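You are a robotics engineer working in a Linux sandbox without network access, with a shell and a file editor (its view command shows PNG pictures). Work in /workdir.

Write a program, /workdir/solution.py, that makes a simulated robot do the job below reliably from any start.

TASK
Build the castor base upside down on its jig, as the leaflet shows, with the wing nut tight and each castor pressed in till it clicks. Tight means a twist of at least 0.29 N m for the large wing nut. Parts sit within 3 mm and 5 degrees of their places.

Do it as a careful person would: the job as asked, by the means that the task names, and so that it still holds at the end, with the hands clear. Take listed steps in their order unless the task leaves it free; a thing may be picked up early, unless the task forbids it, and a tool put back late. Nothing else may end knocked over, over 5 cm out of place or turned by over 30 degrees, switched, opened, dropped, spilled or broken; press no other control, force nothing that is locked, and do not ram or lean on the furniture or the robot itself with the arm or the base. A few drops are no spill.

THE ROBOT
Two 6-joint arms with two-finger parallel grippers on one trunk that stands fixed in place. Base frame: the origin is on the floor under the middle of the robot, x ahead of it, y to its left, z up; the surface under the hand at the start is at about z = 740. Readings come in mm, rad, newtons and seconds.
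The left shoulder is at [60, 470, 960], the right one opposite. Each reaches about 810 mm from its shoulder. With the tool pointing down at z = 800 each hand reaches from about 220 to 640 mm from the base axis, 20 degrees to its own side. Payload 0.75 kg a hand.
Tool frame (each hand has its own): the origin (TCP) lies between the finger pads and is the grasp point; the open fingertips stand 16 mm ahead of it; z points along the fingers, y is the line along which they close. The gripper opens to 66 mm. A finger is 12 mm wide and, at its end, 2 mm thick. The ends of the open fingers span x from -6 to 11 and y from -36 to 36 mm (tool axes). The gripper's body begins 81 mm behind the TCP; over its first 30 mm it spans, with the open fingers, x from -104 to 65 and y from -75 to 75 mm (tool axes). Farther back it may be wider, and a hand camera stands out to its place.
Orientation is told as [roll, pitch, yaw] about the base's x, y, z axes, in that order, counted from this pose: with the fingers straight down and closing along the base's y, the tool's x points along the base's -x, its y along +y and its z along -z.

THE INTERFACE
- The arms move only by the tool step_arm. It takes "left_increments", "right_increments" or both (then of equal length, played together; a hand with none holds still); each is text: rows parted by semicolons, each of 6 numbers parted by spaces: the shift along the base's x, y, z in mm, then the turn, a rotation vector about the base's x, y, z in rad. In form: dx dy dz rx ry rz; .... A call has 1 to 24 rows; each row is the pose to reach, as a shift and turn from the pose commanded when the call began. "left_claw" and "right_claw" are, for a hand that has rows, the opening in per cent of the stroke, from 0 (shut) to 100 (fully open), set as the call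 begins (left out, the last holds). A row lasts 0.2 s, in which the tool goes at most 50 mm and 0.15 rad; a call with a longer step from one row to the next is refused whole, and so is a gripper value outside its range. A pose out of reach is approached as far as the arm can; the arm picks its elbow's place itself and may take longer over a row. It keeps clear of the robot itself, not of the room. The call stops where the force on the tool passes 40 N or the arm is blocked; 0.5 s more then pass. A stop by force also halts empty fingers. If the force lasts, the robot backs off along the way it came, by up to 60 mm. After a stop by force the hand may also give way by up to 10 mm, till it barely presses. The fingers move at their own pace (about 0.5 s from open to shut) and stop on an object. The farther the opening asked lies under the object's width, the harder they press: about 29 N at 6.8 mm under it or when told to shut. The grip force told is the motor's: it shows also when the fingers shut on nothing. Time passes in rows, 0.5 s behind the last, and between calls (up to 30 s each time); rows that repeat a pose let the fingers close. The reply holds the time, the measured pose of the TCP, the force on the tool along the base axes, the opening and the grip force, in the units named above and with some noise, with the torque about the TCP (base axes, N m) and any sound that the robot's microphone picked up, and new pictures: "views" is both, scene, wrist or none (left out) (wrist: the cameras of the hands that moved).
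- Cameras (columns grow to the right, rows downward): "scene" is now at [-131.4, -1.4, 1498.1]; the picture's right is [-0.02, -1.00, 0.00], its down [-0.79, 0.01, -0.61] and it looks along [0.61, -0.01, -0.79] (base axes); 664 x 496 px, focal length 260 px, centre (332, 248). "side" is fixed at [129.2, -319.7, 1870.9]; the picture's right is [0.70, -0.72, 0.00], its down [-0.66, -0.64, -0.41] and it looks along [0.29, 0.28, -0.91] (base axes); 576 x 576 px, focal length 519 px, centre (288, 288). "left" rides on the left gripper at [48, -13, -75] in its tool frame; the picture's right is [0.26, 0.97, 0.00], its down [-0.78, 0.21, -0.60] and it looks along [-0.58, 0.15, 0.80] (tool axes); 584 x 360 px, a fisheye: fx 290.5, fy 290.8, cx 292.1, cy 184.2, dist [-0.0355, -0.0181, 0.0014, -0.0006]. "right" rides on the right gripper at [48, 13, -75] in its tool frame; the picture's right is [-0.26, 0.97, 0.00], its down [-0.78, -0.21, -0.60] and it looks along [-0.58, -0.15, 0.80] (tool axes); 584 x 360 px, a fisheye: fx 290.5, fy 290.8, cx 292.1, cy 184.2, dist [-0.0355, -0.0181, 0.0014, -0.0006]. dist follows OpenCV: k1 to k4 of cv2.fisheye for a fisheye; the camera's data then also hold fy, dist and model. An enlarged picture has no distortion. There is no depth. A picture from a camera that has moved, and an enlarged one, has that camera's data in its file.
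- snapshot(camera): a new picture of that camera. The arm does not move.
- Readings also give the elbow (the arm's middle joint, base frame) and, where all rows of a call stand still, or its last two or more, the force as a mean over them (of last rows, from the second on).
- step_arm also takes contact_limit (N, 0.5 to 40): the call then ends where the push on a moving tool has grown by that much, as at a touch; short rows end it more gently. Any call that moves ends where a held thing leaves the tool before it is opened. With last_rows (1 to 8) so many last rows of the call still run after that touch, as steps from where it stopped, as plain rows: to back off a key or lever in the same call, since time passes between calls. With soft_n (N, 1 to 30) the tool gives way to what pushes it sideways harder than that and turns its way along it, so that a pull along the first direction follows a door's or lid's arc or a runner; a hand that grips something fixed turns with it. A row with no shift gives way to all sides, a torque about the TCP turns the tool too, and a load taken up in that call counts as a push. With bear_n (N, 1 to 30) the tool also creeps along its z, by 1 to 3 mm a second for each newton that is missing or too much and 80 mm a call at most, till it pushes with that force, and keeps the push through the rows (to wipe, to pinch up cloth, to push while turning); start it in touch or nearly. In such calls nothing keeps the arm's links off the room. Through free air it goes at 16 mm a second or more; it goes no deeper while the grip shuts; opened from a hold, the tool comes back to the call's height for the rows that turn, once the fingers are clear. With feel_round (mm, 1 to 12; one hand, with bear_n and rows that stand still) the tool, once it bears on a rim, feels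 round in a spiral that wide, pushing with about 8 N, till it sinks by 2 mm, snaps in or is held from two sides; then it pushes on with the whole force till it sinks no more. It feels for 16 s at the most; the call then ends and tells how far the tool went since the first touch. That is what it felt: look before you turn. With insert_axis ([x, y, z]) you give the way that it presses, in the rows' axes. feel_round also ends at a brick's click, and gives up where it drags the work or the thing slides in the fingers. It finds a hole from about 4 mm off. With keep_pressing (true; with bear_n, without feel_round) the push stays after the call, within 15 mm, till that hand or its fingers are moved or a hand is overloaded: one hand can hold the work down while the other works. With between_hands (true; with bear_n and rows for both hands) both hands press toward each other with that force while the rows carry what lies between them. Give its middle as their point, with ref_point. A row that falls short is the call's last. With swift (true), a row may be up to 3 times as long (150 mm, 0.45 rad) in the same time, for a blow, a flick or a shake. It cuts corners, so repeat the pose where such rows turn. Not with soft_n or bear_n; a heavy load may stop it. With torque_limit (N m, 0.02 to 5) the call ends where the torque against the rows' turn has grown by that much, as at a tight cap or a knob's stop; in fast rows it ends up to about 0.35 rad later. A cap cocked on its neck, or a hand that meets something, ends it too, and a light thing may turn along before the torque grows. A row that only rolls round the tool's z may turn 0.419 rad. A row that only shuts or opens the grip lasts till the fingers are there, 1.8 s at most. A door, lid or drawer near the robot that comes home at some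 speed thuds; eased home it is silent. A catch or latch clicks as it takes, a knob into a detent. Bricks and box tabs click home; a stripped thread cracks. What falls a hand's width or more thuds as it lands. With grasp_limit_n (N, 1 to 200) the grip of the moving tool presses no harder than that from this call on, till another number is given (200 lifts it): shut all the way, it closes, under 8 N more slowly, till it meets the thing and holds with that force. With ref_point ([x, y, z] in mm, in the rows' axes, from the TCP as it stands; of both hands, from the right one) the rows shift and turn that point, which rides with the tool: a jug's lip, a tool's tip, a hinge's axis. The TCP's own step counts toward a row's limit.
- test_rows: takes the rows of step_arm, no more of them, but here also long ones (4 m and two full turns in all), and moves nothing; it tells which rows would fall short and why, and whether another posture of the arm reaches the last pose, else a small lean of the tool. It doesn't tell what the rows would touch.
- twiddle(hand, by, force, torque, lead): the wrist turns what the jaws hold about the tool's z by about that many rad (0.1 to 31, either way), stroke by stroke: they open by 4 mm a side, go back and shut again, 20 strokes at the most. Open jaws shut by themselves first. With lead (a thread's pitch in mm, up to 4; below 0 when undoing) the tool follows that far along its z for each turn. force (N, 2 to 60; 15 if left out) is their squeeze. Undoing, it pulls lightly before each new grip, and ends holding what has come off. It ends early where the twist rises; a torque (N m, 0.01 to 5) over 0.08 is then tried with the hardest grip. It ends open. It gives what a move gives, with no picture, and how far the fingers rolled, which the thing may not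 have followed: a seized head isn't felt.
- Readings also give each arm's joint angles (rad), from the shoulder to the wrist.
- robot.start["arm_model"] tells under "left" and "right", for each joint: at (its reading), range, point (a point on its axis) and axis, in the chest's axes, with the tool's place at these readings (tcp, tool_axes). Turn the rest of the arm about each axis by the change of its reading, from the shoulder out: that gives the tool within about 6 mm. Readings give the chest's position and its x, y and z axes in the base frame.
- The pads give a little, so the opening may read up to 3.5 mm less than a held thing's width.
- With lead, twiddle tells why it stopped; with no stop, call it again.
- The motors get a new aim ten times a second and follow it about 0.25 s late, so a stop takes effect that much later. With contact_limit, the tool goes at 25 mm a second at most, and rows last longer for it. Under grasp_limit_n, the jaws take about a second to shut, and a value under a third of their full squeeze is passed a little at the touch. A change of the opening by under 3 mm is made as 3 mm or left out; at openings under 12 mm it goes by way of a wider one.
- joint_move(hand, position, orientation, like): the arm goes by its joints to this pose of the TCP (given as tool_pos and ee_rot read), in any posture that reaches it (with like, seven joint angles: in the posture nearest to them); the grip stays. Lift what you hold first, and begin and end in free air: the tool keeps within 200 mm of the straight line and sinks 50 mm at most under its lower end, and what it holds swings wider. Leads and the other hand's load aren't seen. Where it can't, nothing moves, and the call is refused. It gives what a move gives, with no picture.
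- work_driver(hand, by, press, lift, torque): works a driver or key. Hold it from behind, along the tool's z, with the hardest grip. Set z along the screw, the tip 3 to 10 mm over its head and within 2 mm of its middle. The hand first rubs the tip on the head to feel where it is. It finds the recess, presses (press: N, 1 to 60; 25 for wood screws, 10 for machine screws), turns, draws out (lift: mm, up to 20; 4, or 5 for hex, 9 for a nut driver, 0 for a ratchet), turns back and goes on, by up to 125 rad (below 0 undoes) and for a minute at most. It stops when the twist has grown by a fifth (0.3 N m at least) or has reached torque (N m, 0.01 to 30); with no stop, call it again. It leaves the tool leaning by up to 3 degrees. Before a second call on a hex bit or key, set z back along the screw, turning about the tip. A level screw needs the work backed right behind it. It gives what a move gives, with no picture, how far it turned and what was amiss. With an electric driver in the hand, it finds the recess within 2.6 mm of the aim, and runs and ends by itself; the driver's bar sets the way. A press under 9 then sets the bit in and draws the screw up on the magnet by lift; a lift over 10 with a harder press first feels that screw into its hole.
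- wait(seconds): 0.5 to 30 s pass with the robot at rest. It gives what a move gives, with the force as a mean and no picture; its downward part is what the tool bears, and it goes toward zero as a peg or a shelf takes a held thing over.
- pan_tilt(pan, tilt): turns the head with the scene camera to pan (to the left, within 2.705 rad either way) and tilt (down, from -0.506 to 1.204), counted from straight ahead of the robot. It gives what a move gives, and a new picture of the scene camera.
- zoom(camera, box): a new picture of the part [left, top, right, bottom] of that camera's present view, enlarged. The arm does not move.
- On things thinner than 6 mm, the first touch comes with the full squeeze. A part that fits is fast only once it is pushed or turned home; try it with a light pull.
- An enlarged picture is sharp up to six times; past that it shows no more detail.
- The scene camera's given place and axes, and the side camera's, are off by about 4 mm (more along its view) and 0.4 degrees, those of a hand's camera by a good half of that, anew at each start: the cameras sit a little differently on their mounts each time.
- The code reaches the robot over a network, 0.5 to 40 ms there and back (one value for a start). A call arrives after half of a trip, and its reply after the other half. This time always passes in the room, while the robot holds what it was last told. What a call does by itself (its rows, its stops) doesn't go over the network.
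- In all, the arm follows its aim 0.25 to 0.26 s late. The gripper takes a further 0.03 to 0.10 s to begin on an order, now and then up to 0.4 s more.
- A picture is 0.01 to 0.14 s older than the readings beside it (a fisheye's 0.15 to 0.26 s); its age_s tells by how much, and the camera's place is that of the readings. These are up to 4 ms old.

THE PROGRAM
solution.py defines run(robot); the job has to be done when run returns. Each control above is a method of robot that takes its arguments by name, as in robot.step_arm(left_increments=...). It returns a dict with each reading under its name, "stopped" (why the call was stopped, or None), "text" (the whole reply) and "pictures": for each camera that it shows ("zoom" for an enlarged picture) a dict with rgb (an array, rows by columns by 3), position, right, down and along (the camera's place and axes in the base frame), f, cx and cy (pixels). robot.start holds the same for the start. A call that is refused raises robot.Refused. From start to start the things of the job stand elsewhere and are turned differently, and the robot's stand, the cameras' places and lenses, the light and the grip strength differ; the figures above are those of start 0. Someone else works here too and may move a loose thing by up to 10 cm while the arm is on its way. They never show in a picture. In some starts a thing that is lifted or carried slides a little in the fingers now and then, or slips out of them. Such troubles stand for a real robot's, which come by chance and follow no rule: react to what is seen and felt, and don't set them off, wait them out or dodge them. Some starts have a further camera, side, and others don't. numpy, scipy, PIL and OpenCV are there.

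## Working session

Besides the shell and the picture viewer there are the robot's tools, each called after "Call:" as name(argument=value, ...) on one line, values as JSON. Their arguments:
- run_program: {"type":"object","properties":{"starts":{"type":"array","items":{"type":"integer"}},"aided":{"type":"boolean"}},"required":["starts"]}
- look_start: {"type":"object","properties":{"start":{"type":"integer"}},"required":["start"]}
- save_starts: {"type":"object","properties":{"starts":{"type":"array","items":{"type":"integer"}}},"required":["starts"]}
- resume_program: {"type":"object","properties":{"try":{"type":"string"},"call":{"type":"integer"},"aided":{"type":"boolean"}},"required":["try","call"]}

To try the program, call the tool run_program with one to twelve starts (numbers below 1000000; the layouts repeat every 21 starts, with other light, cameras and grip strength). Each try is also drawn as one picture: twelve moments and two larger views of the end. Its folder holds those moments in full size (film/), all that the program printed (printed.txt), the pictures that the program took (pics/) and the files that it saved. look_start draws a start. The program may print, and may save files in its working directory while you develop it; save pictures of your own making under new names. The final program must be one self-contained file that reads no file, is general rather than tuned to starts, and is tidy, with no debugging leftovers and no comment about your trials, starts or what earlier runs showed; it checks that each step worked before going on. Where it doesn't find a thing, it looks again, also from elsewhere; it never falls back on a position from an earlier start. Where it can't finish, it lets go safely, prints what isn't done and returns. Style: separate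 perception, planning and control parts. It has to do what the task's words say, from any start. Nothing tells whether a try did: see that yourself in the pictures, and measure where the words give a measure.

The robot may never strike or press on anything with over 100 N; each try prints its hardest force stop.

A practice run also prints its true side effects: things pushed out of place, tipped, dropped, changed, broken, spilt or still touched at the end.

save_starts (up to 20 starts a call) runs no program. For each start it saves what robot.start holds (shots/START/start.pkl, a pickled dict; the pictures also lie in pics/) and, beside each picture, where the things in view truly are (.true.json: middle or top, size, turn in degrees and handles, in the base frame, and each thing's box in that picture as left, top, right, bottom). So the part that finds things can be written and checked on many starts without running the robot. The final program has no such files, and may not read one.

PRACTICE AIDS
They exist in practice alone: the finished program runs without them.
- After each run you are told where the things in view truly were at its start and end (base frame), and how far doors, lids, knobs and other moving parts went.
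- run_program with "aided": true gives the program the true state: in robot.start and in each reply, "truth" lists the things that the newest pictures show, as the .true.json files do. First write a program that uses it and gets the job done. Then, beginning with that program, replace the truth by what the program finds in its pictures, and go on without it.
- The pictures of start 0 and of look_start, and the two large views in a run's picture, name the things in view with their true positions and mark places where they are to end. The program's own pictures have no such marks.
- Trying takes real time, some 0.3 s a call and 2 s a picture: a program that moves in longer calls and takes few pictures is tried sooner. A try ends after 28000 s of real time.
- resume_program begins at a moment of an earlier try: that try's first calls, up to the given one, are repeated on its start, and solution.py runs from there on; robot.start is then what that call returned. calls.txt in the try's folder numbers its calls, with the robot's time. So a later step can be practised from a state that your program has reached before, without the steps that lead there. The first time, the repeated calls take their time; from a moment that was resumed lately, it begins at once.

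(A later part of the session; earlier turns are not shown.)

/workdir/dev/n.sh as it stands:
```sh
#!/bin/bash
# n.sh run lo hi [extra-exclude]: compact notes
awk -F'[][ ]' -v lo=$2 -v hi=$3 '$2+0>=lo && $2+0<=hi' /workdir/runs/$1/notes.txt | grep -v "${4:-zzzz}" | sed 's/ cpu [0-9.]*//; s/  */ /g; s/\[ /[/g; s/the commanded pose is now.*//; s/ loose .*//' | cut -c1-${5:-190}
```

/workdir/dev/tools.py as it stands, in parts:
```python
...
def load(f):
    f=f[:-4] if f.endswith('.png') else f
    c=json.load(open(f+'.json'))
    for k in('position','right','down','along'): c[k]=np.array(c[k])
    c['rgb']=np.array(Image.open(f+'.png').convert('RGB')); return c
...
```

```bash
cd /workdir; ls runs | tail -20; dev/n.sh 045_start27 411 950 "sync" 230 | head -70; cat dev/li.py; cat dev/wz.py
```

```text
036_start49
036_start68
037_start43
038_start52
038_start53
038_start64
038_start70
039_start20
039_start73
039_start74
039_start85
040_start23
040_start25
040_start27
040_start95
041_start27
042_start27
043_start27
044_start27
045_start27
[411 428s] MOVE right washer [344.3 -247.7 763.1] cost 4.6 
[415 432s] refine washer s0.79 n105 d[-4.5 -3.6 0.6 -0. 1.1 0. ] 
[417 436s] refine washer s0.85 n78 d[0.4 2.1 -1.7 1.1 -0.4 -0. ] 
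[417 436s] seated_slot None
[425 443s] grasp 50 tilt 23 q [0.61 0.65 1.71 0.09 1.24 0.08] miss [1. -1.1 -1.5 -0. -0.1 0.7] width 28.8 of 30.0 F [-6.7 -5.5 13.7]
[426 445s] lift [1.6 2.5 28.4 1.1 -0.4 0.9] res 5.89
[430 452s] find_load washer s0.84 n77 d[-2.1 1. 0.6 0.8 0.1 -0.2] 
[430 452s] find_support hub s0.65 n118 d[-5.3 -0.2 -1.2 0.4 -0.4 -0. ] 
[430 452s] look miss [4.8 2.8 25.9] rot [0.3 0.4 -0.1] F [5. 3.4 -0.8] w 28.8 m 154
[437 457s] find_load washer s0.82 n77 d[-0. 0. -0.3 -2. 1.3 -0.1] 
[437 457s] find_support hub s0.52 n196 d[0.5 -0.1 -0.1 -0.1 0. -0. ] 
[437 457s] look miss [0.2 -0.4 13.8] rot [-0.2 0.2 0.1] F [4.3 3.7 -0.6] w 28.8 m 137
[439 460s] find_load washer s0.83 n76 d[-0.1 -0.1 0.1 -0.2 0.2 -0. ] 
[439 460s] find_support hub s0.57 n206 d[-0.5 -0.1 0.3 -0. 0. -0. ] 
[439 460s] look miss [1.7 1.7 11.7] rot [0.7 -0.8 0. ] F [-3.4 -4.2 4.5] w 28.8 m 152
[444 463s] find_load washer s0.83 n77 d[0. 0. -0.1 -1.1 1. -0. ] 
[444 463s] find_support hub s0.54 n190 d[0.6 0.3 -0.4 0.1 -0.1 -0. ] 
[444 463s] look miss [-0.5 -0.2 15.5] rot [-0.5 0.1 -0.2] F [4.3 3.4 -0.6] w 28.8 m 137
[446 466s] find_load washer s0.84 n76 d[-0. -0. 0. 0.6 -0.1 0. ] 
[446 466s] find_support hub s0.58 n211 d[-0.3 -0.4 0.3 -0.1 0. -0. ] 
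[446 466s] look miss [1.3 0.8 11.5] rot [0.6 -0.6 -0.1] F [-5.6 -3.5 3.9] w 28.8 m 149
[453 471s] find_load washer s0.82 n77 d[0. 0. -0.1 -1.5 0.9 -0.1] 
[453 471s] find_support hub s0.55 n190 d[0.4 0.5 -0.1 0.1 -0.1 -0. ] 
[453 471s] look miss [-0.5 -0.3 14.8] rot [-0.1 -0.1 0.1] F [1.2 0.6 -0.9] w 28.8 m 137
[455 474s] find_load washer s0.83 n77 d[-0. -0. -0.1 -1.1 0.7 -0. ] 
[455 474s] find_support hub s0.57 n210 d[-0.7 -0.3 0. -0.2 0.2 -0. ] 
[455 474s] look miss [1.7 1.7 11.7] rot [0.6 -0.6 -0. ] F [-5.3 -5.1 3.5] w 28.8 m 152
[461 478s] find_load washer s0.83 n77 d[0. 0. -0. -0.6 0.7 0. ] 
[461 478s] find_support hub s0.57 n188 d[0.7 0.1 -0.3 0.1 -0.2 -0. ] 
[461 478s] look miss [-0.3 -0.3 15.5] rot [-0.1 0.3 -0.2] F [2.6 2.8 -1.6] w 28.8 m 138
[463 482s] find_load washer s0.84 n77 d[-0. -0. 0. 0.3 0.2 0. ] 
[463 482s] find_support hub s0.59 n211 d[-0.3 -0.1 0.2 0. 0.1 -0. ] 
[463 482s] look miss [0.8 0.5 11.5] rot [0.6 -0.4 -0.2] F [-4.5 -4. 3.8] w 28.8 m 148
[464 483s] TROUBLE Trouble the washer does not go into its seat ['fit_one', 'carry_out', '_', 'carry_out', 'seat', 'enter']
[464 483s] END
from lib import *
import re
def nums(s): return np.array(s.split(),float)
for run in sys.argv[1:]:
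    lines=open(run+'/notes.txt').read().split('\n'); cur=None; prev=None; slid=False
    for line in lines:
        m=re.match(r'\[(\d+) \d+s\] MOVE \w+ (\w+)',line)
        if m: cur=m[2]; prev=None
        if cur!='leg': continue
        m=re.search(r'grasp (\d+)',line)
        if m: grip=int(m[1])
        if ' slide' in line: slid=True
        m=re.match(r'\[(\d+) \d+s\]\s+look miss \[(.*?)\] rot \[(.*?)\] F \[(.*?)\]',line)
        if m:
            n=int(m[1]); miss,r,F=nums(m[2]),nums(m[3]),nums(m[4])
            rec=dict(n=n,miss=miss,r=r,F=F)
            if prev is not None and prev['miss'][2]>40.6 and prev['miss'][2]<50 and (miss[2]<40.6) and not slid:
                o,v,a=fetch(f'{run}/o/{n:04d}_find_support.pkl'); R=a[2][:3,:3]
                print(run[-10:],n,'g%d'%grip,'dir %4.0f'%(heading(R[:,0])/DEG),'pre',R.T@prev['miss'],R.T@prev['r'],'post',R.T@miss,R.T@r,'F',R.T@F,'IN' if miss[2]<36 else '--',flush=True)
            prev=rec; slid=False
import sys; sys.path.insert(0,'/workdir/dev')
from lib import *
class R: pass
ims=[]
for a in sys.argv[2:]:
    o,v,(tool,load)=fetch(f'runs/{sys.argv[1]}/o/{int(a):04d}_find_load.pkl',R())
    b=o.find_load(v,tool,load); c=v.project(b.centre); r=24*v.f/norm(b.centre-v.camera.pose[:3,3])
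    M=np.array([[1,0,-c[0]+r],[0,1,-c[1]+r]])*225/r
    im=cv2.warpAffine(v.rgb,M,(450,450),flags=cv2.INTER_CUBIC); im=(255*(im/255.)**.7).astype(np.uint8)
    cv2.putText(im,a,(3,14),0,.5,(255,255,0)); ims.append(im)
while len(ims)%4: ims.append(ims[0]*0)
cv2.imwrite('viz/a.png',np.vstack([np.hstack(ims[i:i+4]) for i in range(0,len(ims),4)])[...,::-1])
print(difference(load.held,np.eye(4))*U,apply(load.held,np.zeros(3)),TIP,PAD,STUD_TOP,HUB_TOP,DISC_TOP)
```

```bash
cd /workdir; ls shots | head -3; ls shots/0/pics; python3 -c "
import json;d=json.load(open('shots/0/pics/000_scene.true.json'))
for t in (d if isinstance(d,list) else d.get('things',d)): print(str(t)[:260])" | head -30; grep -l truth runs/*/log.pkl | head; cat src/25_observer.py
```

```text
0
1
10
000_left.json
000_left.png
000_left.true.json
000_right.json
000_right.png
000_right.true.json
000_scene.json
000_scene.png
000_scene.true.json
000_side.json
000_side.png
000_side.true.json
{'name': 'stool leg', 'centre': [405.0, 237.0, 760.0], 'size': [178.0, 36.0, 40.0], 'yaw': 5.0, 'tilt': 0, 'foot_top_z': [740.0, 780.0], 'box': [251, 235, 265, 282]}
{'name': 'castor bush', 'centre': [279.0, -311.0, 752.0], 'size': [25.0, 25.0, 25.0], 'yaw': 180.0, 'tilt': 0, 'foot_top_z': [740.0, 765.0], 'box': [419, 282, 428, 291]}
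{'name': 'stool leg', 'centre': [338.0, 379.0, 760.0], 'size': [178.0, 36.0, 40.0], 'yaw': -111.0, 'tilt': 0, 'foot_top_z': [740.0, 780.0], 'box': [185, 260, 239, 288]}
{'name': 'castor bush', 'centre': [358.0, -165.0, 752.0], 'size': [25.0, 25.0, 25.0], 'yaw': -89.0, 'tilt': 0, 'foot_top_z': [740.0, 765.0], 'box': [372, 263, 379, 272]}
{'name': 'stool leg', 'centre': [452.0, 390.0, 760.0], 'size': [178.0, 36.0, 40.0], 'yaw': 89.0, 'tilt': 0, 'foot_top_z': [740.0, 780.0], 'box': [191, 240, 245, 254]}
{'name': 'castor bush', 'centre': [290.0, -134.0, 750.0], 'size': [25.0, 25.0, 25.0], 'yaw': -36.0, 'tilt': 78, 'foot_top_z': [732.0, 767.0], 'box': [364, 283, 373, 291]}
{'name': 'stool leg', 'centre': [514.0, 373.0, 760.0], 'size': [178.0, 36.0, 40.0], 'yaw': 90.0, 'tilt': 0, 'foot_top_z': [740.0, 780.0], 'box': [201, 227, 253, 241]}
{'name': 'castor bush', 'centre': [597.0, -15.0, 764.0], 'size': [25.0, 25.0, 25.0], 'yaw': 129.0, 'tilt': 0, 'foot_top_z': [752.0, 777.0]}
{'name': 'stool leg', 'centre': [646.0, 360.0, 760.0], 'size': [178.0, 36.0, 40.0], 'yaw': -109.0, 'tilt': 0, 'foot_top_z': [740.0, 780.0], 'box': [215, 199, 259, 220]}
{'name': 'castor bush', 'centre': [484.0, -227.0, 752.0], 'size': [25.0, 25.0, 25.0], 'yaw': 160.0, 'tilt': 0, 'foot_top_z': [740.0, 765.0], 'box': [384, 235, 391, 243]}
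{'name': 'clamp disc', 'centre': [670.0, -269.0, 748.0], 'size': [104.0, 104.0, 16.0], 'yaw': -97.0, 'tilt': 0, 'foot_top_z': [740.0, 756.0], 'box': [380, 198, 403, 216]}
{'name': 'clamp washer', 'centre': [330.0, -250.0, 763.0], 'size': [30.0, 30.0, 2.0], 'yaw': -90.0, 'tilt': 0, 'foot_top_z': [762.0, 765.0], 'box': [397, 269, 406, 277]}
{'name': 'stool castor', 'centre': [293.0, -167.0, 761.0], 'size': [46.0, 17.0, 56.0], 'yaw': 28.0, 'tilt': 90, 'foot_top_z': [753.0, 770.0], 'box': [373, 276, 390, 291]}
{'name': 'stool castor', 'centre': [663.0, -341.0, 761.0], 'size': [46.0, 17.0, 56.0], 'yaw': -1.0, 'tilt': 90, 'foot_top_z': [753.0, 770.0], 'box': [402, 202, 416, 209]}
{'name': 'stool castor', 'centre': [448.0, -515.0, 761.0], 'size': [46.0, 17.0, 56.0], 'yaw': 132.0, 'tilt': 90, 'foot_top_z': [753.0, 770.0], 'box': [458, 240, 478, 247]}
{'name': 'stool castor', 'centre': [536.0, -255.0, 761.0], 'size': [46.0, 17.0, 56.0], 'yaw': 74.0, 'tilt': 90, 'foot_top_z': [753.0, 770.0], 'box': [387, 220, 400, 234]}
runs/005_start0/log.pkl
runs/005_start2/log.pkl


def spun(pose, point, angles):
    """A pose turned about the vertical through a point, by each of some angles in degrees."""
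    return turned_about(pose, point, EZ, np.array(angles) * DEG)


def cocked(seat, tilt):
    """The poses of a washer that has caught on the tip of a stud, over its seat."""
    return raised(seat, 8) @ turn(EZ, np.arange(8) * 45 * DEG) @ turn(EY, tilt * DEG)


def variants(body):
    """A loose part's pose, and others that it may be mistaken for or may have dropped into."""
    if body.shape is not WASHER:
        return spun(body.pose, body.centre, (0, 14, -14, 28, -28))
    level = shift(body.pose[:3, 3])
    return [body.pose, level, shift(*body.centre[:2], TABLE), *cocked(level, 24), *cocked(level, 45)]


def is_seated(body, seat, across):
    """Whether a part is down in a seat whose place is known to within across."""
    tip = FITTINGS[body.shape].tip
    miss = apply(body.pose, tip) - apply(seat, tip)
    along, tilt = {NUT: (3.5, 7), CASTOR: (1.0, 3.5)}.get(body.shape, (2.0, 3.5))
    return norm(miss[:2]) < across and abs(miss[2]) < along and lean(body.pose) < tilt * DEG


def shows_in_seat(body):
    """Whether a fit at a seat is good enough. The small round parts look much like their bare seats."""
    return body.support > (0.6 if body.shape in (WASHER, NUT, BUSH) else 0.5)


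class Observer:
    """Keeps a scene up to date from pictures."""

    def __init__(self, scene):
        self.scene, self.head = scene, None

    def overview(self, view):
        """Takes in the head's view of the whole work top; gives the fitted parts that it does not show."""
        scene, first = self.scene, self.head is None
        if first:
            view.camera = Body(view.told, [4, 4, 10, 0.007, 0.007, 0.007])
            aim_camera(view, [scene.hub], 30)
            fit([(view, [scene.hub])], (8, 5, 3, 2, 1.3, 1, 1))
            self.head = Body(view.camera.pose)
        view.camera = self.head
        edges, colours = EdgeMap(view), Colours(view, self.samples(view))
        if first:
            outline = cv2.convexHull(np.argwhere(colours.top)[:, ::-1].astype(np.int32))
            scene.top = view.on_level(outline[:, 0], TABLE)
        self.find_turn(edges)
        scene.loose = [body for body in scene.loose if self.may_be_there(view, body)]
        doubted = self.check_seats(view)
        within = np.array(list(itertools.product((200, 840), (-800, 700), [TABLE + 10])))
        survey = self.survey(edges, colours, outlined(view, [scene.top]) & outlined(view, [within]))
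        if first:
            scene.fixtures = survey.fixtures()
        scene.loose += survey.parts(scene.missing(), 0.48)
        heights = self.unknown_heights(view, survey.strange(), colours.shaded)
        if first:
            scene.tall = np.maximum(scene.tall, np.where(heights > TABLE + 120, heights, 0))
        scene.ground = np.maximum(scene.tall, np.where(heights > TABLE + 120, 0, heights))
        return doubted

    def close_view(self, view, shape):
        """Searches a wide view from a hand's camera for the missing parts of a kind."""
        scene, edges, samples = self.scene, EdgeMap(view), self.samples(view)
        fingers = silhouette(view, [Body(view.camera.pose @ pose, shape=form) for form, pose, _ in view.covers], 4)
        samples = samples[~fingers[tuple(samples.astype(int).T[::-1])]]
        if len(samples) < 12:
            return
        edges.blank(fingers)
        places = view.on_level(np.moveaxis(np.indices(view.size[::-1])[::-1], 0, -1), TABLE + 10)
        near = np.linalg.norm(places - view.camera.pose[:3, 3], axis=-1) < 420
        near &= Relief.within(scene.top, -20)[Relief.cells(places)]
        survey = self.survey(edges, Colours(view, samples), near & ~fingers)
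        for body in survey.parts({shape: scene.missing()[shape]}, 0.6):
            scene.loose.append(body)
            close = np.linalg.norm(Relief.grid() - body.centre, axis=-1) < body.shape.radius + 50
            scene.ground[close] = scene.tall[close]

    def samples(self, view):
        """Pixels of the work top to both sides of the jig; many of them show it bare."""
        scene = self.scene
        places = np.array(list(itertools.product(range(-220, 301, 20), range(-560, 561, 20), [0])))
        places = scene.centre + places[np.hypot(places[:, 0].clip(None, 0), places[:, 1]) > 235]
        if scene.top is not None:
            places = places[Relief.within(scene.top, 0)[Relief.cells(places)]]
        pixels = view.project(places)
        return pixels[view.contains(pixels)]

    def survey(self, edges, colours, region):
        """A search of a view for loose parts that are not known yet."""
        scene = self.scene
        flat = [body for body in scene.assembly() if body.shape in (HUB, LEG, DISC)]
        rest = [body for body in scene.assembly() if body.shape not in (HUB, LEG, DISC)]
        region = region & (cv2.erode(colours.bare.astype(np.uint8), round_kernel(6)) == 0)
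        return Survey(edges, [*flat, scene.jig, *scene.fixtures], rest + scene.loose, region, colours,
                      scene.phantoms)

    def covers(self, *without):
        """All the bodies of the scene but some loose ones and some (shape, slot)."""
        scene = self.scene
        return [scene.jig, *scene.assembly(without), *scene.fixtures,
                *(body for body in scene.loose if body not in without)]

    def may_be_there(self, view, body):
        """Whether the view shows a loose part where it was, or could not show it."""
        seen = observe(view, body.shape, body.pose, level_spread(body.pose, 2, 1, 0.02, 0.04), self.covers(body))
        return seen.support > 0.5 or seen.seen < 0.15 * len(body.shape.edges)

    def find_turn(self, edges):
        """Finds how the hub is turned, from its legs if it has any."""
        scene, view = self.scene, edges.view
        legs = {slot: pose for (shape, slot), pose in scene.fitted.items() if shape is LEG}
        turns = np.arange(-180, 180) * DEG
        hubs, still = scene.hub.pose @ turn(EZ, turns), np.zeros((1, 2), int)
        scores = [edges.scores(edges.coarse, LEG, hubs @ pose, still) for pose in legs.values()]
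        scores = np.mean(scores or [edges.scores(edges.fine, HUB, hubs, still)], 0)[:, 0]
        scene.turn_hub(turns[np.argmax(scores - 0.1 * abs(turns))])
        misses = []
        for slot, pose in legs.items():
            pose = scene.hub.pose @ pose
            leg = observe(view, LEG, pose, level_spread(pose, 3, 0.5, 0.005, 0.03), self.covers((LEG, slot)))
            if leg.support > 0.5:
                misses.append(scene.turn_toward(leg.pose, slot))
        if misses:
            scene.turn_hub(np.mean(misses))

    def check_seats(self, view):
        """Takes the parts that lie in an empty seat as loose; gives the fitted ones that seem to be gone."""
        scene, doubted = self.scene, []
        for shape, slot in [(shape, slot) for shape in FITTINGS for slot in range(FITTINGS[shape].count)]:
            key = (shape, slot)
            if key in scene.fitted and scene.is_held_in(shape, slot):
                continue
            if key in scene.fitted:
                body = self.in_seat(view, shape, slot)
                if not shows_in_seat(body) and body.seen > 30:
                    doubted.append(key)
            elif shape is scene.next_shape() and scene.missing()[shape] > 0:
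                body = self.in_seat(view, shape, slot)
                if shows_in_seat(body) and all(norm(body.centre - other.centre) > 10 for other in scene.loose):
                    scene.loose.append(body)
        return doubted

    def confirm(self, view, shape, slot):
        """Whether a picture from a hand's camera shows a fitted part in its seat."""
        self.find_support(view, shape, slot, self.scene.hub.pose @ support_pose(shape, slot))
        return shows_in_seat(self.in_seat(view, shape, slot))

    def in_seat(self, view, shape, slot):
        """The best fit of a part at a seat, in any turn that it may have there."""
        seat = self.scene.hub.pose @ self.scene.fitted.get((shape, slot), seat_pose(shape, slot))
        if FITTINGS[shape].support is LEG:
            leg = self.scene.hub.pose @ seat_pose(LEG, slot)
            seen = observe(view, LEG, leg, level_spread(leg, 3, 1, 0.005, 0.03), self.covers((LEG, slot)), 5)
            seat = seen.pose @ inverse(leg) @ seat
        spread, covers = level_spread(seat, 2, 3 if shape is NUT else 1, 0.02, 0.1), self.covers((shape, slot))
        fits = [observe(view, shape, seat, spread, covers, reach) for reach in (0, 4)]
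        if best_of(fits).support < 0.6 and shape in (NUT, CASTOR):
            fits += [observe(view, shape, pose, spread, covers, 5) for pose in spun(seat, seat[:3, 3], range(0, 360, 20))]
        elif best_of(fits).support < 0.6 and shape is WASHER:
            fits += [observe(view, shape, pose, level_spread(pose, 2.5, 2, 0.15, 0.1), covers, 4)
                     for pose in [seat, *cocked(seat, 24)]]
        return best_of(fits)

    def unknown_heights(self, view, strange, shaded):
        """How high a thing may stand on each cell, if all of it is to show in the strange pixels."""
        cores = cv2.morphologyEx((strange & ~shaded).astype(np.uint8), cv2.MORPH_OPEN, round_kernel(6))
        strange = cv2.dilate(cores, np.ones((71, 71), np.uint8)) & strange
        strange = cv2.morphologyEx(strange, cv2.MORPH_OPEN, round_kernel(7))
        strange = cv2.morphologyEx(strange, cv2.MORPH_CLOSE, round_kernel(12)) > 0
        grid, heights = Relief.grid(), np.full(Relief.SIZE, TABLE, np.float32)
        alive = Relief.within(self.scene.top, 10) & view.contains(view.project(grid))
        for rise in range(0, 300, 6):
            pixels = view.project(grid[alive] + rise * EZ)
            columns, rows = pixels.clip(0, view.size - 1).astype(int).T
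            alive[alive] = strange[rows, columns]
            heights[alive] = TABLE + rise + 6
        return heights

    def refine(self, view, body):
        """Fits a loose part anew from a close picture; tells whether it is still there."""
        spread = level_spread(body.pose, *((4, 3, 0.2, 0.15) if body.shape is WASHER else (4, 1.5, 0.06, 0.15)))
        seen = locate(view, body.shape, variants(body), spread, self.covers(body), 12)
        if seen:
            body.pose = seen.pose
        return bool(seen)

    def find_load(self, view, tool, load):
        """Fits a held part anew, which may have slid or swung between the fingers; gives its body or None."""
        pad = inverse(load.held) @ shift(PAD)
        carry = np.kron(np.eye(2), pad[:3, :3])
        carry[:3, 3:] = np.cross(np.eye(3), pad[:3, 3]) @ pad[:3, :3]
        spread = carry @ np.diag(np.square([2, 0.5, 2, 0.03, 0.12, 0.03])) @ carry.T
        poses = tool @ turned_about(load.held, PAD, EY, np.array([0, 8, -8, 18, -18, 30, -30]) * DEG)
        body = locate(view, load.shape, poses, spread, self.covers(), 8)
        if body:
            steady = observe(view, load.shape, poses[0], spread / 16, self.covers(), widths=(3, 2, 1.3, 1, 1))
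            body = steady if steady.evidence > 0.9 * body.evidence else body
            held = inverse(tool) @ body.pose
            swing = inverse(held) @ load.held
            load.held = held @ swivel(math.atan2(swing[0, 2], swing[0, 0]) * load.swivels)
        return body

    def find_hub(self, view, pose, covers, doubt):
        """The hub's pose as a hand's camera sees it, or None. Its turn is measured where its slots show."""
        scene, covers = self.scene, [*self.scene.assembly()[1:], *covers]
        slotted = (DISC, 0) not in scene.fitted and len(in_sight(view, apply(pose, SLOT_RIMS), covers)) > 40
        poses = list(spun(pose, pose[:3, 3], (0, 6, -6) if slotted else (0,)))
        poses += list(shift(np.r_[np.eye(3), -np.eye(3)] * 5) @ pose) if doubt > 2 else []
        hub = locate(view, HUB, poses, level_spread(pose, 2.5, 1.2, 0.004, 0.04 if slotted else 0.001), covers,
                     3 + doubt, 0.75 if doubt > 2 else 0.64)
        if hub:
            scene.turn_hub(wrap(heading(hub.pose[:, 0]) - heading(scene.hub.pose[:, 0])))
        return hub and hub.pose

    def find_leg(self, view, pose, slot, covers=(), doubt=3.0):
        """A fitted leg's pose as a hand's camera sees it, or None. The hub's turn is set by it."""
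        scene = self.scene
        leg = locate(view, BUSHED_LEG if (BUSH, slot) in scene.fitted else LEG,
                     spun(pose, scene.centre, (0, 5, -5, 10, -10) if doubt > 2 else (0,)),
                     level_spread(pose, doubt, 1, 0.004, doubt / 100),
                     [*scene.assembly([(LEG, slot), (BUSH, slot)]), *covers], 4 * doubt)
        if leg:
            scene.turn_hub(scene.turn_toward(leg.pose, slot))
        return leg and leg.pose

    def find_support(self, view, shape, slot, pose, covers=(), doubt=3.0):
        """The frame that a seat is given in, as a hand's camera sees it near a pose; or None."""
        if FITTINGS[shape].support is LEG:
            return self.find_leg(view, pose, slot, covers, doubt)
        hub = self.find_hub(view, pose @ inverse(support_pose(shape, slot)), covers, doubt)
        return None if hub is None else hub @ support_pose(shape, slot)

    def seated_slot(self, view, body):
        """The empty slot that a loose part is seen to sit in, or None."""
        slot = self.scene.slot_near(body)
        if slot is not None:
            support = self.scene.hub.pose @ support_pose(body.shape, slot)
            support = self.find_support(view, body.shape, slot, support, [body])
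            if support is not None and is_seated(body, support @ FITTINGS[body.shape].seat, 3.0):
                return slot
        return None

    def find_released(self, view, body):
        """Fits a part that was let go just over its pose; tells whether it has come to rest there."""
        poses = [raised(body.pose, height) for height in (0, 4, 10, 18)]
        seen = locate(view, body.shape, poses, level_spread(body.pose, 1.5, 4, 0.04, 0.08), self.covers(body), 5)
        if seen:
            body.pose = seen.pose
        return bool(seen) or self.refine(view, body)

    def find_nut(self, view):
        """The nut's height over the washer, or None. Its pose is kept in the scene."""
        scene = self.scene
        disc, nut = (scene.hub.pose @ scene.fitted[shape, 0] for shape in (DISC, NUT))
        seen = locate(view, DISC, [disc], level_spread(disc, 2, 1, 0.004, 0.001), [Body(nut, shape=NUT)], 3)
        if not seen:
            return None
        offset = shift(seen.pose[:3, 3] - disc[:3, 3])
        body = best_of(observe(view, NUT, pose, level_spread(nut, 0.7, 2, 0.01, 0.2), widths=(8, 5, 3, 2, 1.3, 1, 1))
                       for pose in offset @ nut @ turn(EZ, np.arange(8) * math.pi / 8))
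        if body.support < 0.5:
            return None
        height = (inverse(seen.pose) @ body.pose)[2, 3]
        own = turn(EZ, heading(body.pose[:, 0]) - heading(scene.hub.pose[:, 0]))
        scene.fitted[NUT, 0] = raised(own, HUB_TOP + height)
        return height - DISC_TOP - WASHER_TOP
```

```bash
cd /workdir; python3 dev/wz.py 045_start27 437 439 444 446 453 455 461 463; python3 - <<'E'
import pickle
L=pickle.load(open('/workdir/runs/045_start27/log.pkl','rb'))
import numpy as np
for e in L:
    if e.get('n',0) in (436,438,445):
        print(e['n'],e['args']); print(e['reply']['text'][:900])
E
```

```text
[  3.244  -2.449  12.541 -39.69  150.247  -8.089] [ 3.244 -2.449 12.541] [ 3.8  0.  16.2] [ 3.8  0.  12. ] 89.0 62.0 16.0
436 {'right_increments': '0.00000 0.00000 0.00000 0.00000 0.00000 0.00000'}
t: 456.8
left_tool_pos: [328.0, 549.6, 1080.0]
left_ee_rot: [0.039, 0.014, 0.222]
left_ft_force: [-0.3, -0.4, 0.2]
left_mean force: [-0.09, 0.14, 0.03]
left_torque: [-0.01, -0.03, -0.02]
left_grip_width: 54.6
left_finger_force: 0.0
left_joint angles: [-0.26, -0.255, 0.0, 1.777, -0.04, 1.632, -0.042]
left_elbow: [43.1, 464.9, 1264.7]
right_tool_pos: [499.4, -3.0, 832.0]
right_ee_rot: [0.008, 0.495, -2.012]
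right_ft_force: [4.3, 3.7, -0.6]
right_mean force: [4.14, 3.85, -0.38]
right_torque: [-0.01, 0.1, 0.0]
right_grip_width: 28.8
right_finger_force: 27.8
right_joint angles: [0.766, 0.871, 0.0, 1.04, 0.232, 0.771, 2.651]
right_elbow: [253.0, -283.9, 1108.1]
right joints allow a turn about the tool's z of: [0.349, -5.585]
chest position: [0.2, 0.0, 960.0]
chest axes: [[1.0, 0.0, 0.0], [0.0, 1.0, 0.0], [0.0, 0.0, 1.0]]
head pan, tilt: [0.002, 0.848]
438 {'right_increments': '-1.32842 -0.32291 -4.38316 0.00225 0.00202 -0.00397; -2.64629 -2.00158 -18.31498 -0.01049 0.01410 -0.00314; -2.53079 -2.09803 -20.31533 -0.01048 0.01411 -0.00344; 0.26720 0.19607 -16.27985 -0.00667 0.00881 -0.00479; 1.17825 1.11806 -16.25759 -0.00669 0.00878 -0.00476; 2.07633 2.05210 -16.23530 -0.00671 0.00876 -0.00470; 2.89974 2.91941 -16.21468 -0.00672 0.00873 -0.00464; 3.20005 3.30777 -11.67314 -0.00172 0.00391 -0.00429; 1.95049 2.82277 -16.12960 -0.04334 0.04224 -0.00225; 1.55467 2.07471 -16.19907 -0.07074 0.06741 -0.00139; 0.82412 1.79933 -16.27197 -0.09816 0.09253 0.00050; 0.82412 1.79933 -16.27197 -0.09816 0.09253 0.00050'}
t: 459.9
left_tool_pos: [328.0, 549.6, 1080.0]
left_ee_rot: [0.039, 0.014, 0.222]
left_ft_force: [-0.5, 0.8, 0.6]
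left_torque: [0.01, -0.01, 0.0]
left_grip_width: 54.6
left_finger_force: 0.0
left_joint angles: [-0.26, -0.255, 0.0, 1.777, -0.04, 1.632, -0.042]
left_elbow: [43.1, 464.9, 1264.7]
right_tool_pos: [502.6, 1.3, 831.6]
right_ee_rot: [-0.023, 0.401, -2.024]
right_ft_force: [-3.4, -4.2, 4.5]
right_torque: [0.1, -0.11, -0.07]
right_grip_width: 28.8
right_finger_force: 28.3
right_joint angles: [0.77, 0.969, 0.0, 0.822, 0.187, 0.984, 2.714]
right_elbow: [262.1, -275.1, 1081.0]
right joints allow a turn about the tool's z of: [0.349, -5.76]
chest position: [0.1, 0.0, 960.0]
chest axes: [[1.0, 0.0, 0.0001], [0.0, 1.0, 0.0], [-0.0001, 0.0, 1.0]]
head pan, tilt: [0.002, 0.848]
445 {'right_increments': '-2.60028 -2.93172 -21.68464 -0.00989 0.01884 0.00409; -2.78707 -2.73401 -24.18578 -0.00988 0.01886 0.00444; -2.87536 -2.63346 -26.18667 -0.00987 0.01888 0.00459; -0.17420 -0.22563 -22.14276 -0.00604 0.01359 0.00353; 0.68735 0.73881 -22.11890 -0.00607 0.01356 0.00364; 1.56148 1.69123 -22.09499 -0.00610 0.01353 0.00373; 2.37360 2.56528 -22.07289 -0.00612 0.01349 0.00379; 2.66143 2.94650 -17.54288 -0.00117 0.00865 0.00415; 1.43623 2.41045 -21.98681 -0.04273 0.04708 0.00569; 1.05326 1.61377 -22.05460 -0.07010 0.07231 0.00615; 0.33197 1.29264 -22.12486 -0.09747 0.09751 0.00763; 0.33197 1.29264 -22.12486 -0.09747 0.09751 0.00763'}
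t: 466.4
left_tool_pos: [328.1, 549.6, 1080.0]
left_ee_rot: [0.039, 0.014, 0.222]
left_ft_force: [-0.9, 0.1, 0.3]
left_torque: [0.02, 0.02, 0.01]
left_grip_width: 54.6
left_finger_force: 0.1
left_joint angles: [-0.26, -0.253, 0.0, 1.777, -0.04, 1.632, -0.042]
left_elbow: [43.1, 464.9, 1264.7]
right_tool_pos: [502.4, 0.4, 831.3]
right_ee_rot: [-0.022, 0.405, -2.026]
right_ft_force: [-5.6, -3.5, 3.9]
right_torque: [0.13, -0.03, -0.05]
right_grip_width: 28.8
right_finger_force: 28.2
right_joint angles: [0.768, 0.962, 0.0, 0.838, 0.19, 0.974, 2.712]
right_elbow: [262.0, -275.1, 1082.8]
right joints allow a turn about the tool's z of: [0.349, -5.76]
chest position: [0.2, 0.0, 960.0]
chest axes: [[1.0, 0.0, 0.0001], [0.0, 1.0, 0.0], [-0.0001, 0.0, 1.0]]
head pan, tilt: [0.002, 0.848]
```

View /workdir/viz/a.png

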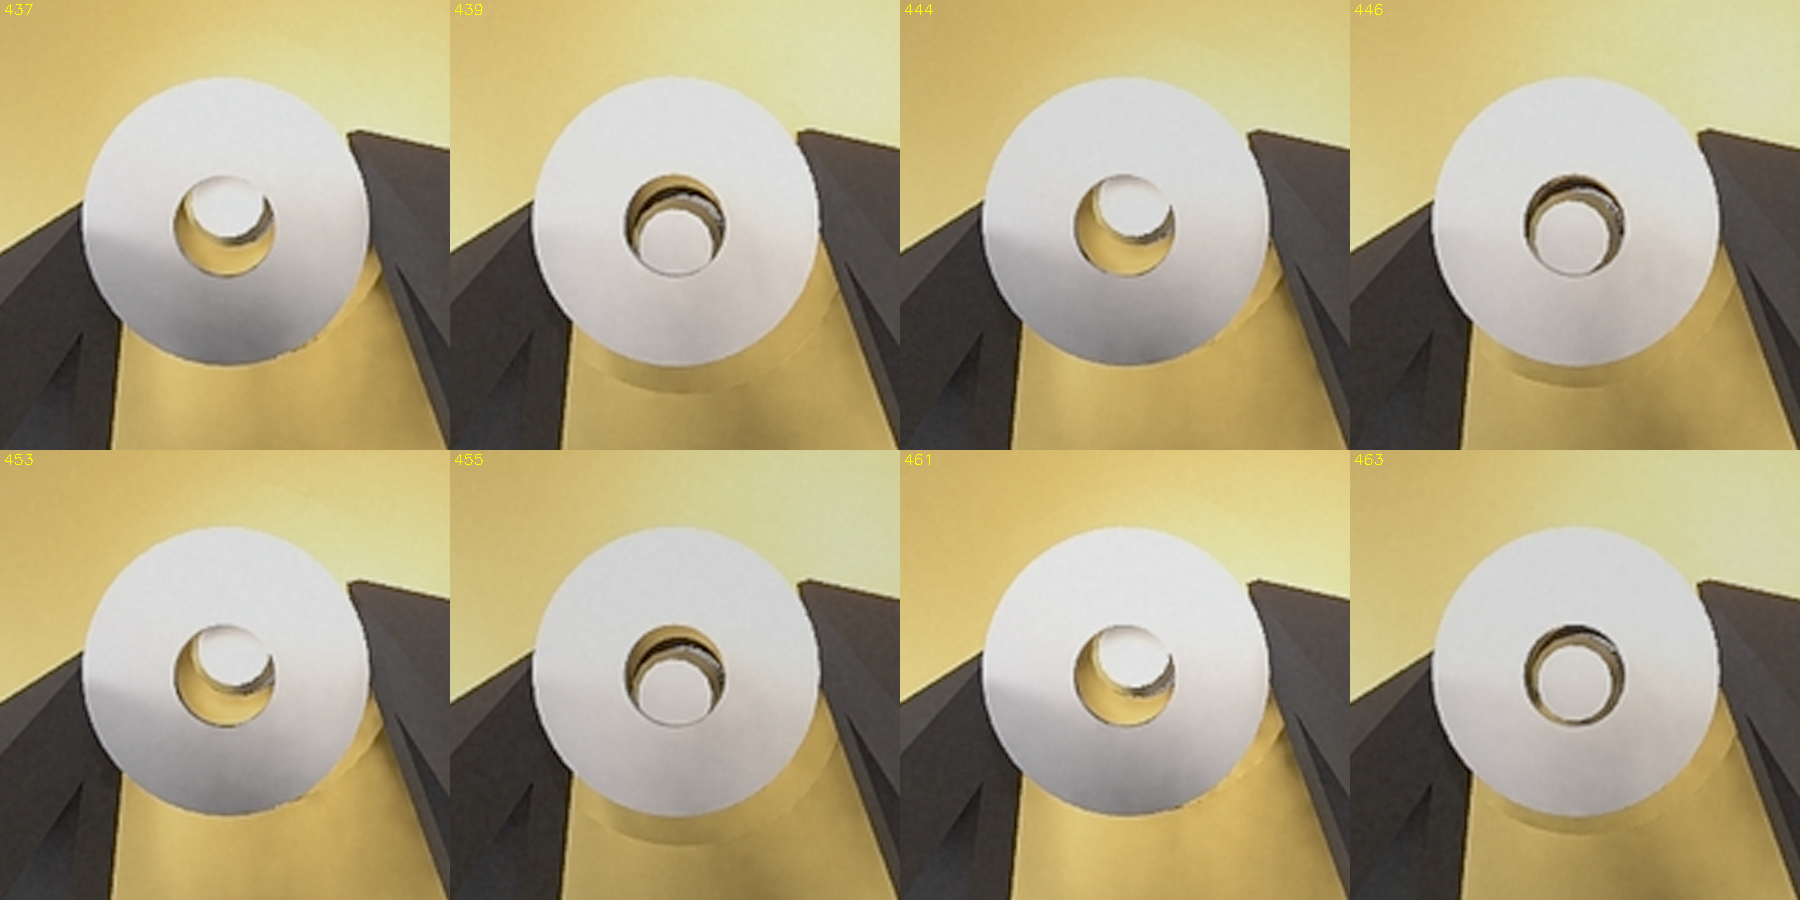

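```bash
cd /workdir; for r in 040_start27 043_start27 044_start27; do echo $r; dev/n.sh $r 426 520 "find_\|sync" 120 | head -36; done
```

```text
040_start27
[429 451s] look miss [-2.9 1.1 26. ] rot [0.6 0.2 0.1] F [-0.5 -0.6 0. ] w 28.8 m 138
[431 453s] look miss [-28.5 46.6 24.9] rot [0.9 -0. 0.1] F [0.5 1.4 1.1] w 28.8 m 167
[433 455s] look miss [29.3 -42. 29. ] rot [-0.1 0.4 -0.2] F [8.6 5.4 -1.1] w 28.8 m 108
[439 459s] look miss [1.2 -1.3 12.2] rot [-0.4 0.4 0.3] F [-2.2 -1.8 -0.9] w 28.8 m 143
[445 463s] look miss [1.7 1.3 16.3] rot [0.1 0.2 -0.1] F [5.7 6.1 -0.3] w 28.8 m 149
[448 465s] look miss [0. -0.1 12.9] rot [-0.4 0.5 0.3] F [5.4 5.3 -0.9] w 28.8 m 144
[450 466s] look miss [1.5 1. 11.7] rot [0.8 -0.5 -0.2] F [7.1 8.1 -1.9] w 28.8 m 150
[458 472s] look miss [-0.1 0. 14.8] rot [-0.2 0.5 -0.3] F [-2.4 -3.6 -0.5] w 28.8 m 141
[460 473s] look miss [0.7 1.2 11.5] rot [0.5 -0.1 0.1] F [-0.9 -1.8 9.7] w 28.8 m 148
[466 477s] look miss [-0. 0.1 16.2] rot [-0.7 0.4 0.2] F [-3.3 -3.1 -0.9] w 28.8 m 140
[468 479s] look miss [0.1 -0.6 11.6] rot [0.5 -0.3 0.4] F [6.8 7.6 0.4] w 28.8 m 143
[476 484s] look miss [-0.6 0.3 13.8] rot [0.2 -0.3 0.1] F [-1. -0.5 0.8] w 28.8 m 140
[481 487s] look miss [-0.3 -0.1 15.4] rot [-0. 0. -0.4] F [-5. -6.2 -0.4] w 28.8 m 140
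[483 488s] look miss [0.1 1.2 11.6] rot [0.3 -0.2 -0.2] F [-5.1 -6. 10.2] w 28.8 m 147
[491 494s] look miss [-0.3 -0.5 14.3] rot [-0.2 0.1 0.3] F [-2.3 -2.3 -0.9] w 28.8 m 135
[493 495s] look miss [-0.1 -0.8 11.6] rot [0.6 -0.4 -0. ] F [-0.5 -0.2 8. ] w 28.8 m 142
[494 496s] TROUBLE Trouble the washer does not go into its seat ['fit_one', 'carry_out', '_', 'carry_out', 'seat', 'ente
[507 516s] TROUBLE Trouble no place was found for the washer ['recover', 'put_down']
043_start27
[428 451s] look miss [1.5 2.9 21.4] rot [0.6 0.1 0. ] F [0.2 1.4 -1.2] w 28.8 m 151
[433 454s] look miss [0.2 0.4 12.7] rot [-0. 0.2 -0.1] F [-0.6 -0.6 -1.5] w 28.8 m 146
[435 465s] rummage [1.5 1.3 5.7 0.5 -0.5 -0.2]
[436 465s] look miss [0.8 0.8 10.9] rot [0.3 -0.3 -0.2] F [1.2 0.7 12. ] w 28.8 m 148
[444 471s] look miss [0.4 -0.3 15.1] rot [-0.2 -0.2 -0.2] F [-4.4 -4.2 -0.2] w 28.8 m 142
[446 482s] rummage [1.6 1.4 5.5 0.6 -0.4 0.1]
[447 482s] look miss [1. 0.9 11.1] rot [0.3 -0.2 0.2] F [-5.1 -5.1 8.6] w 28.8 m 150
[453 486s] look miss [-0. 0.3 14.5] rot [-0.7 0.4 0.4] F [1.3 2.4 -0.7] w 28.8 m 142
[455 496s] rummage [0.5 1.4 8.4 0.6 -0.4 -0.3]
[456 496s] look miss [-0.1 0.3 14.4] rot [0.2 -0.3 -0.3] F [5.8 5.2 0.1] w 28.8 m 145
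[464 502s] look miss [-0.3 0.1 14.8] rot [-0.3 -0.2 -0. ] F [2.6 2.8 0. ] w 28.8 m 141
[466 513s] rummage [1.9 1. 5.8 0.9 -0.7 -0.1]
[467 513s] look miss [0.9 0.3 11.2] rot [0.7 -0.4 -0.1] F [-0.4 -0.4 7.7] w 28.8 m 148
[475 518s] look miss [-0.1 0.7 15. ] rot [0.3 -0.2 0.3] F [2.7 2.9 -0.2] w 28.8 m 142
[478 520s] look miss [0.2 0.1 14.7] rot [0.1 0.1 -0.2] F [1.4 0.3 -0.9] w 28.8 m 141
[480 531s] rummage [1.8 1.5 5.9 0.8 -0.4 -0.3]
[481 531s] look miss [0.6 0.9 11.3] rot [0.7 -0.4 -0.3] F [1. -0.6 10.3] w 28.8 m 149
[489 536s] look miss [0.1 -1.1 15. ] rot [-0.4 -0.4 -0.1] F [-3.5 -3.4 -1.2] w 28.8 m 137
[492 538s] look miss [0.2 0.2 16. ] rot [-0.1 -0.3 -0. ] F [-4. -3.7 0.1] w 28.8 m 140
[494 549s] rummage [2.6 2.4 5.8 0.9 -0.6 -0.3]
[495 549s] look miss [0.9 0.7 11.4] rot [1.2 -0.8 -0.3] F [-0.1 -1.1 10.1] w 28.8 m 149
[500 552s] look miss [1.1 -0.5 15.1] rot [0. 0.3 0. ] F [-4.9 -4.6 0. ] w 28.8 m 140
[506 556s] look miss [2.1 0.6 17. ] rot [0.2 -0. -0.1] F [2.2 2.2 0.8] w 28.8 m 144
[510 558s] look miss [-0.4 0.3 14.5] rot [-0.4 0.3 0.2] F [0.3 0.6 0.5] w 28.8 m 139
[512 569s] rummage [2.3 2.5 5.6 0.9 -0.4 -0.4]
[513 569s] look miss [0.6 1. 11.4] rot [1.1 -0.6 -0.4] F [-4.3 -5.3 9.1] w 28.8 m 149
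044_start27
[426 445s] lift [1.8 1.7 26.7 0.9 -0.5 1.1] res 5.94
[430 452s] look miss [3.7 -0.3 18.7] rot [0.3 -0.6 -0.2] F [8.2 7.2 -1.5] w 28.0 m 153
[435 455s] look miss [-0.2 0.3 12.3] rot [-0.3 0.1 -0.1] F [4.2 2.3 -0.2] w 28.0 m 150
[436 456s] landed [0.7 1.4 0.7]
[437 458s] press 3 tip [0.5 1.2 0.7] rot [-0. -0.6 -0.1] F [2. 2.5 5.2]
[439 468s] rock [1.8 -1. 0. 0. -0.2 0.2]
[440 468s] look miss [2.1 0.7 11.4] rot [-0.1 -0.7 0.1] F [5.9 5.9 5.8] w 28.0 m 155
[446 472s] look miss [-0. -0.4 13. ] rot [-0.1 -0.2 0. ] F [4.9 5.2 -0.1] w 28.0 m 146
[447 474s] landed [-0.3 1.3 0.9]
[448 475s] press 3 tip [-0.7 0.1 0.9] rot [-0.3 -0.3 0.4] F [-4.7 -4.3 2.3]
[450 486s] rock [2.7 -0.6 0. 0.1 -0. -0.7]
[451 486s] look miss [2.4 -0.3 11.6] rot [-0.2 -0.6 -0.2] F [-2. -2.5 4.1] w 28.0 m 154
[459 491s] look miss [0.4 0.3 16.5] rot [-0.1 0.3 0.1] F [3.2 3.6 1.2] w 28.0 m 146
[460 493s] landed [0.7 0.2 1. ]
[461 494s] press 3 tip [-0.3 -0.6 1.1] rot [0.2 -0.5 0.5] F [-3.4 -3.1 4.2]
[463 505s] rock [1.3 -0.2 -0.1 0.1 -0.3 -0.3]
[464 505s] look miss [1.3 -0.2 11.4] rot [0.2 -0.8 0.2] F [4.2 3.8 6.2] w 28.0 m 152
[472 511s] look miss [-0.5 -0.2 14.6] rot [0.2 -0.3 0.2] F [-3.3 -4.1 -1.1] w 28.0 m 145
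[473 512s] landed [-0. 0.7 1.1]
[474 513s] press 3 tip [-0.1 0.5 1. ] rot [-0.4 -0.2 0.4] F [-4.1 -3.2 2.2]
[476 524s] rock [1.6 -0.5 -0.1 0.2 -0.4 -0.4]
[477 524s] look miss [1.3 0.5 11.2] rot [-0.1 -0.6 -0.1] F [-0.1 1. 6.3] w 28.0 m 154
[478 525s] TROUBLE Trouble the washer does not go into its seat ['fit_one', 'carry_out', '_', 'carry_out', 'seat', 'ente
[478 525s] END
```

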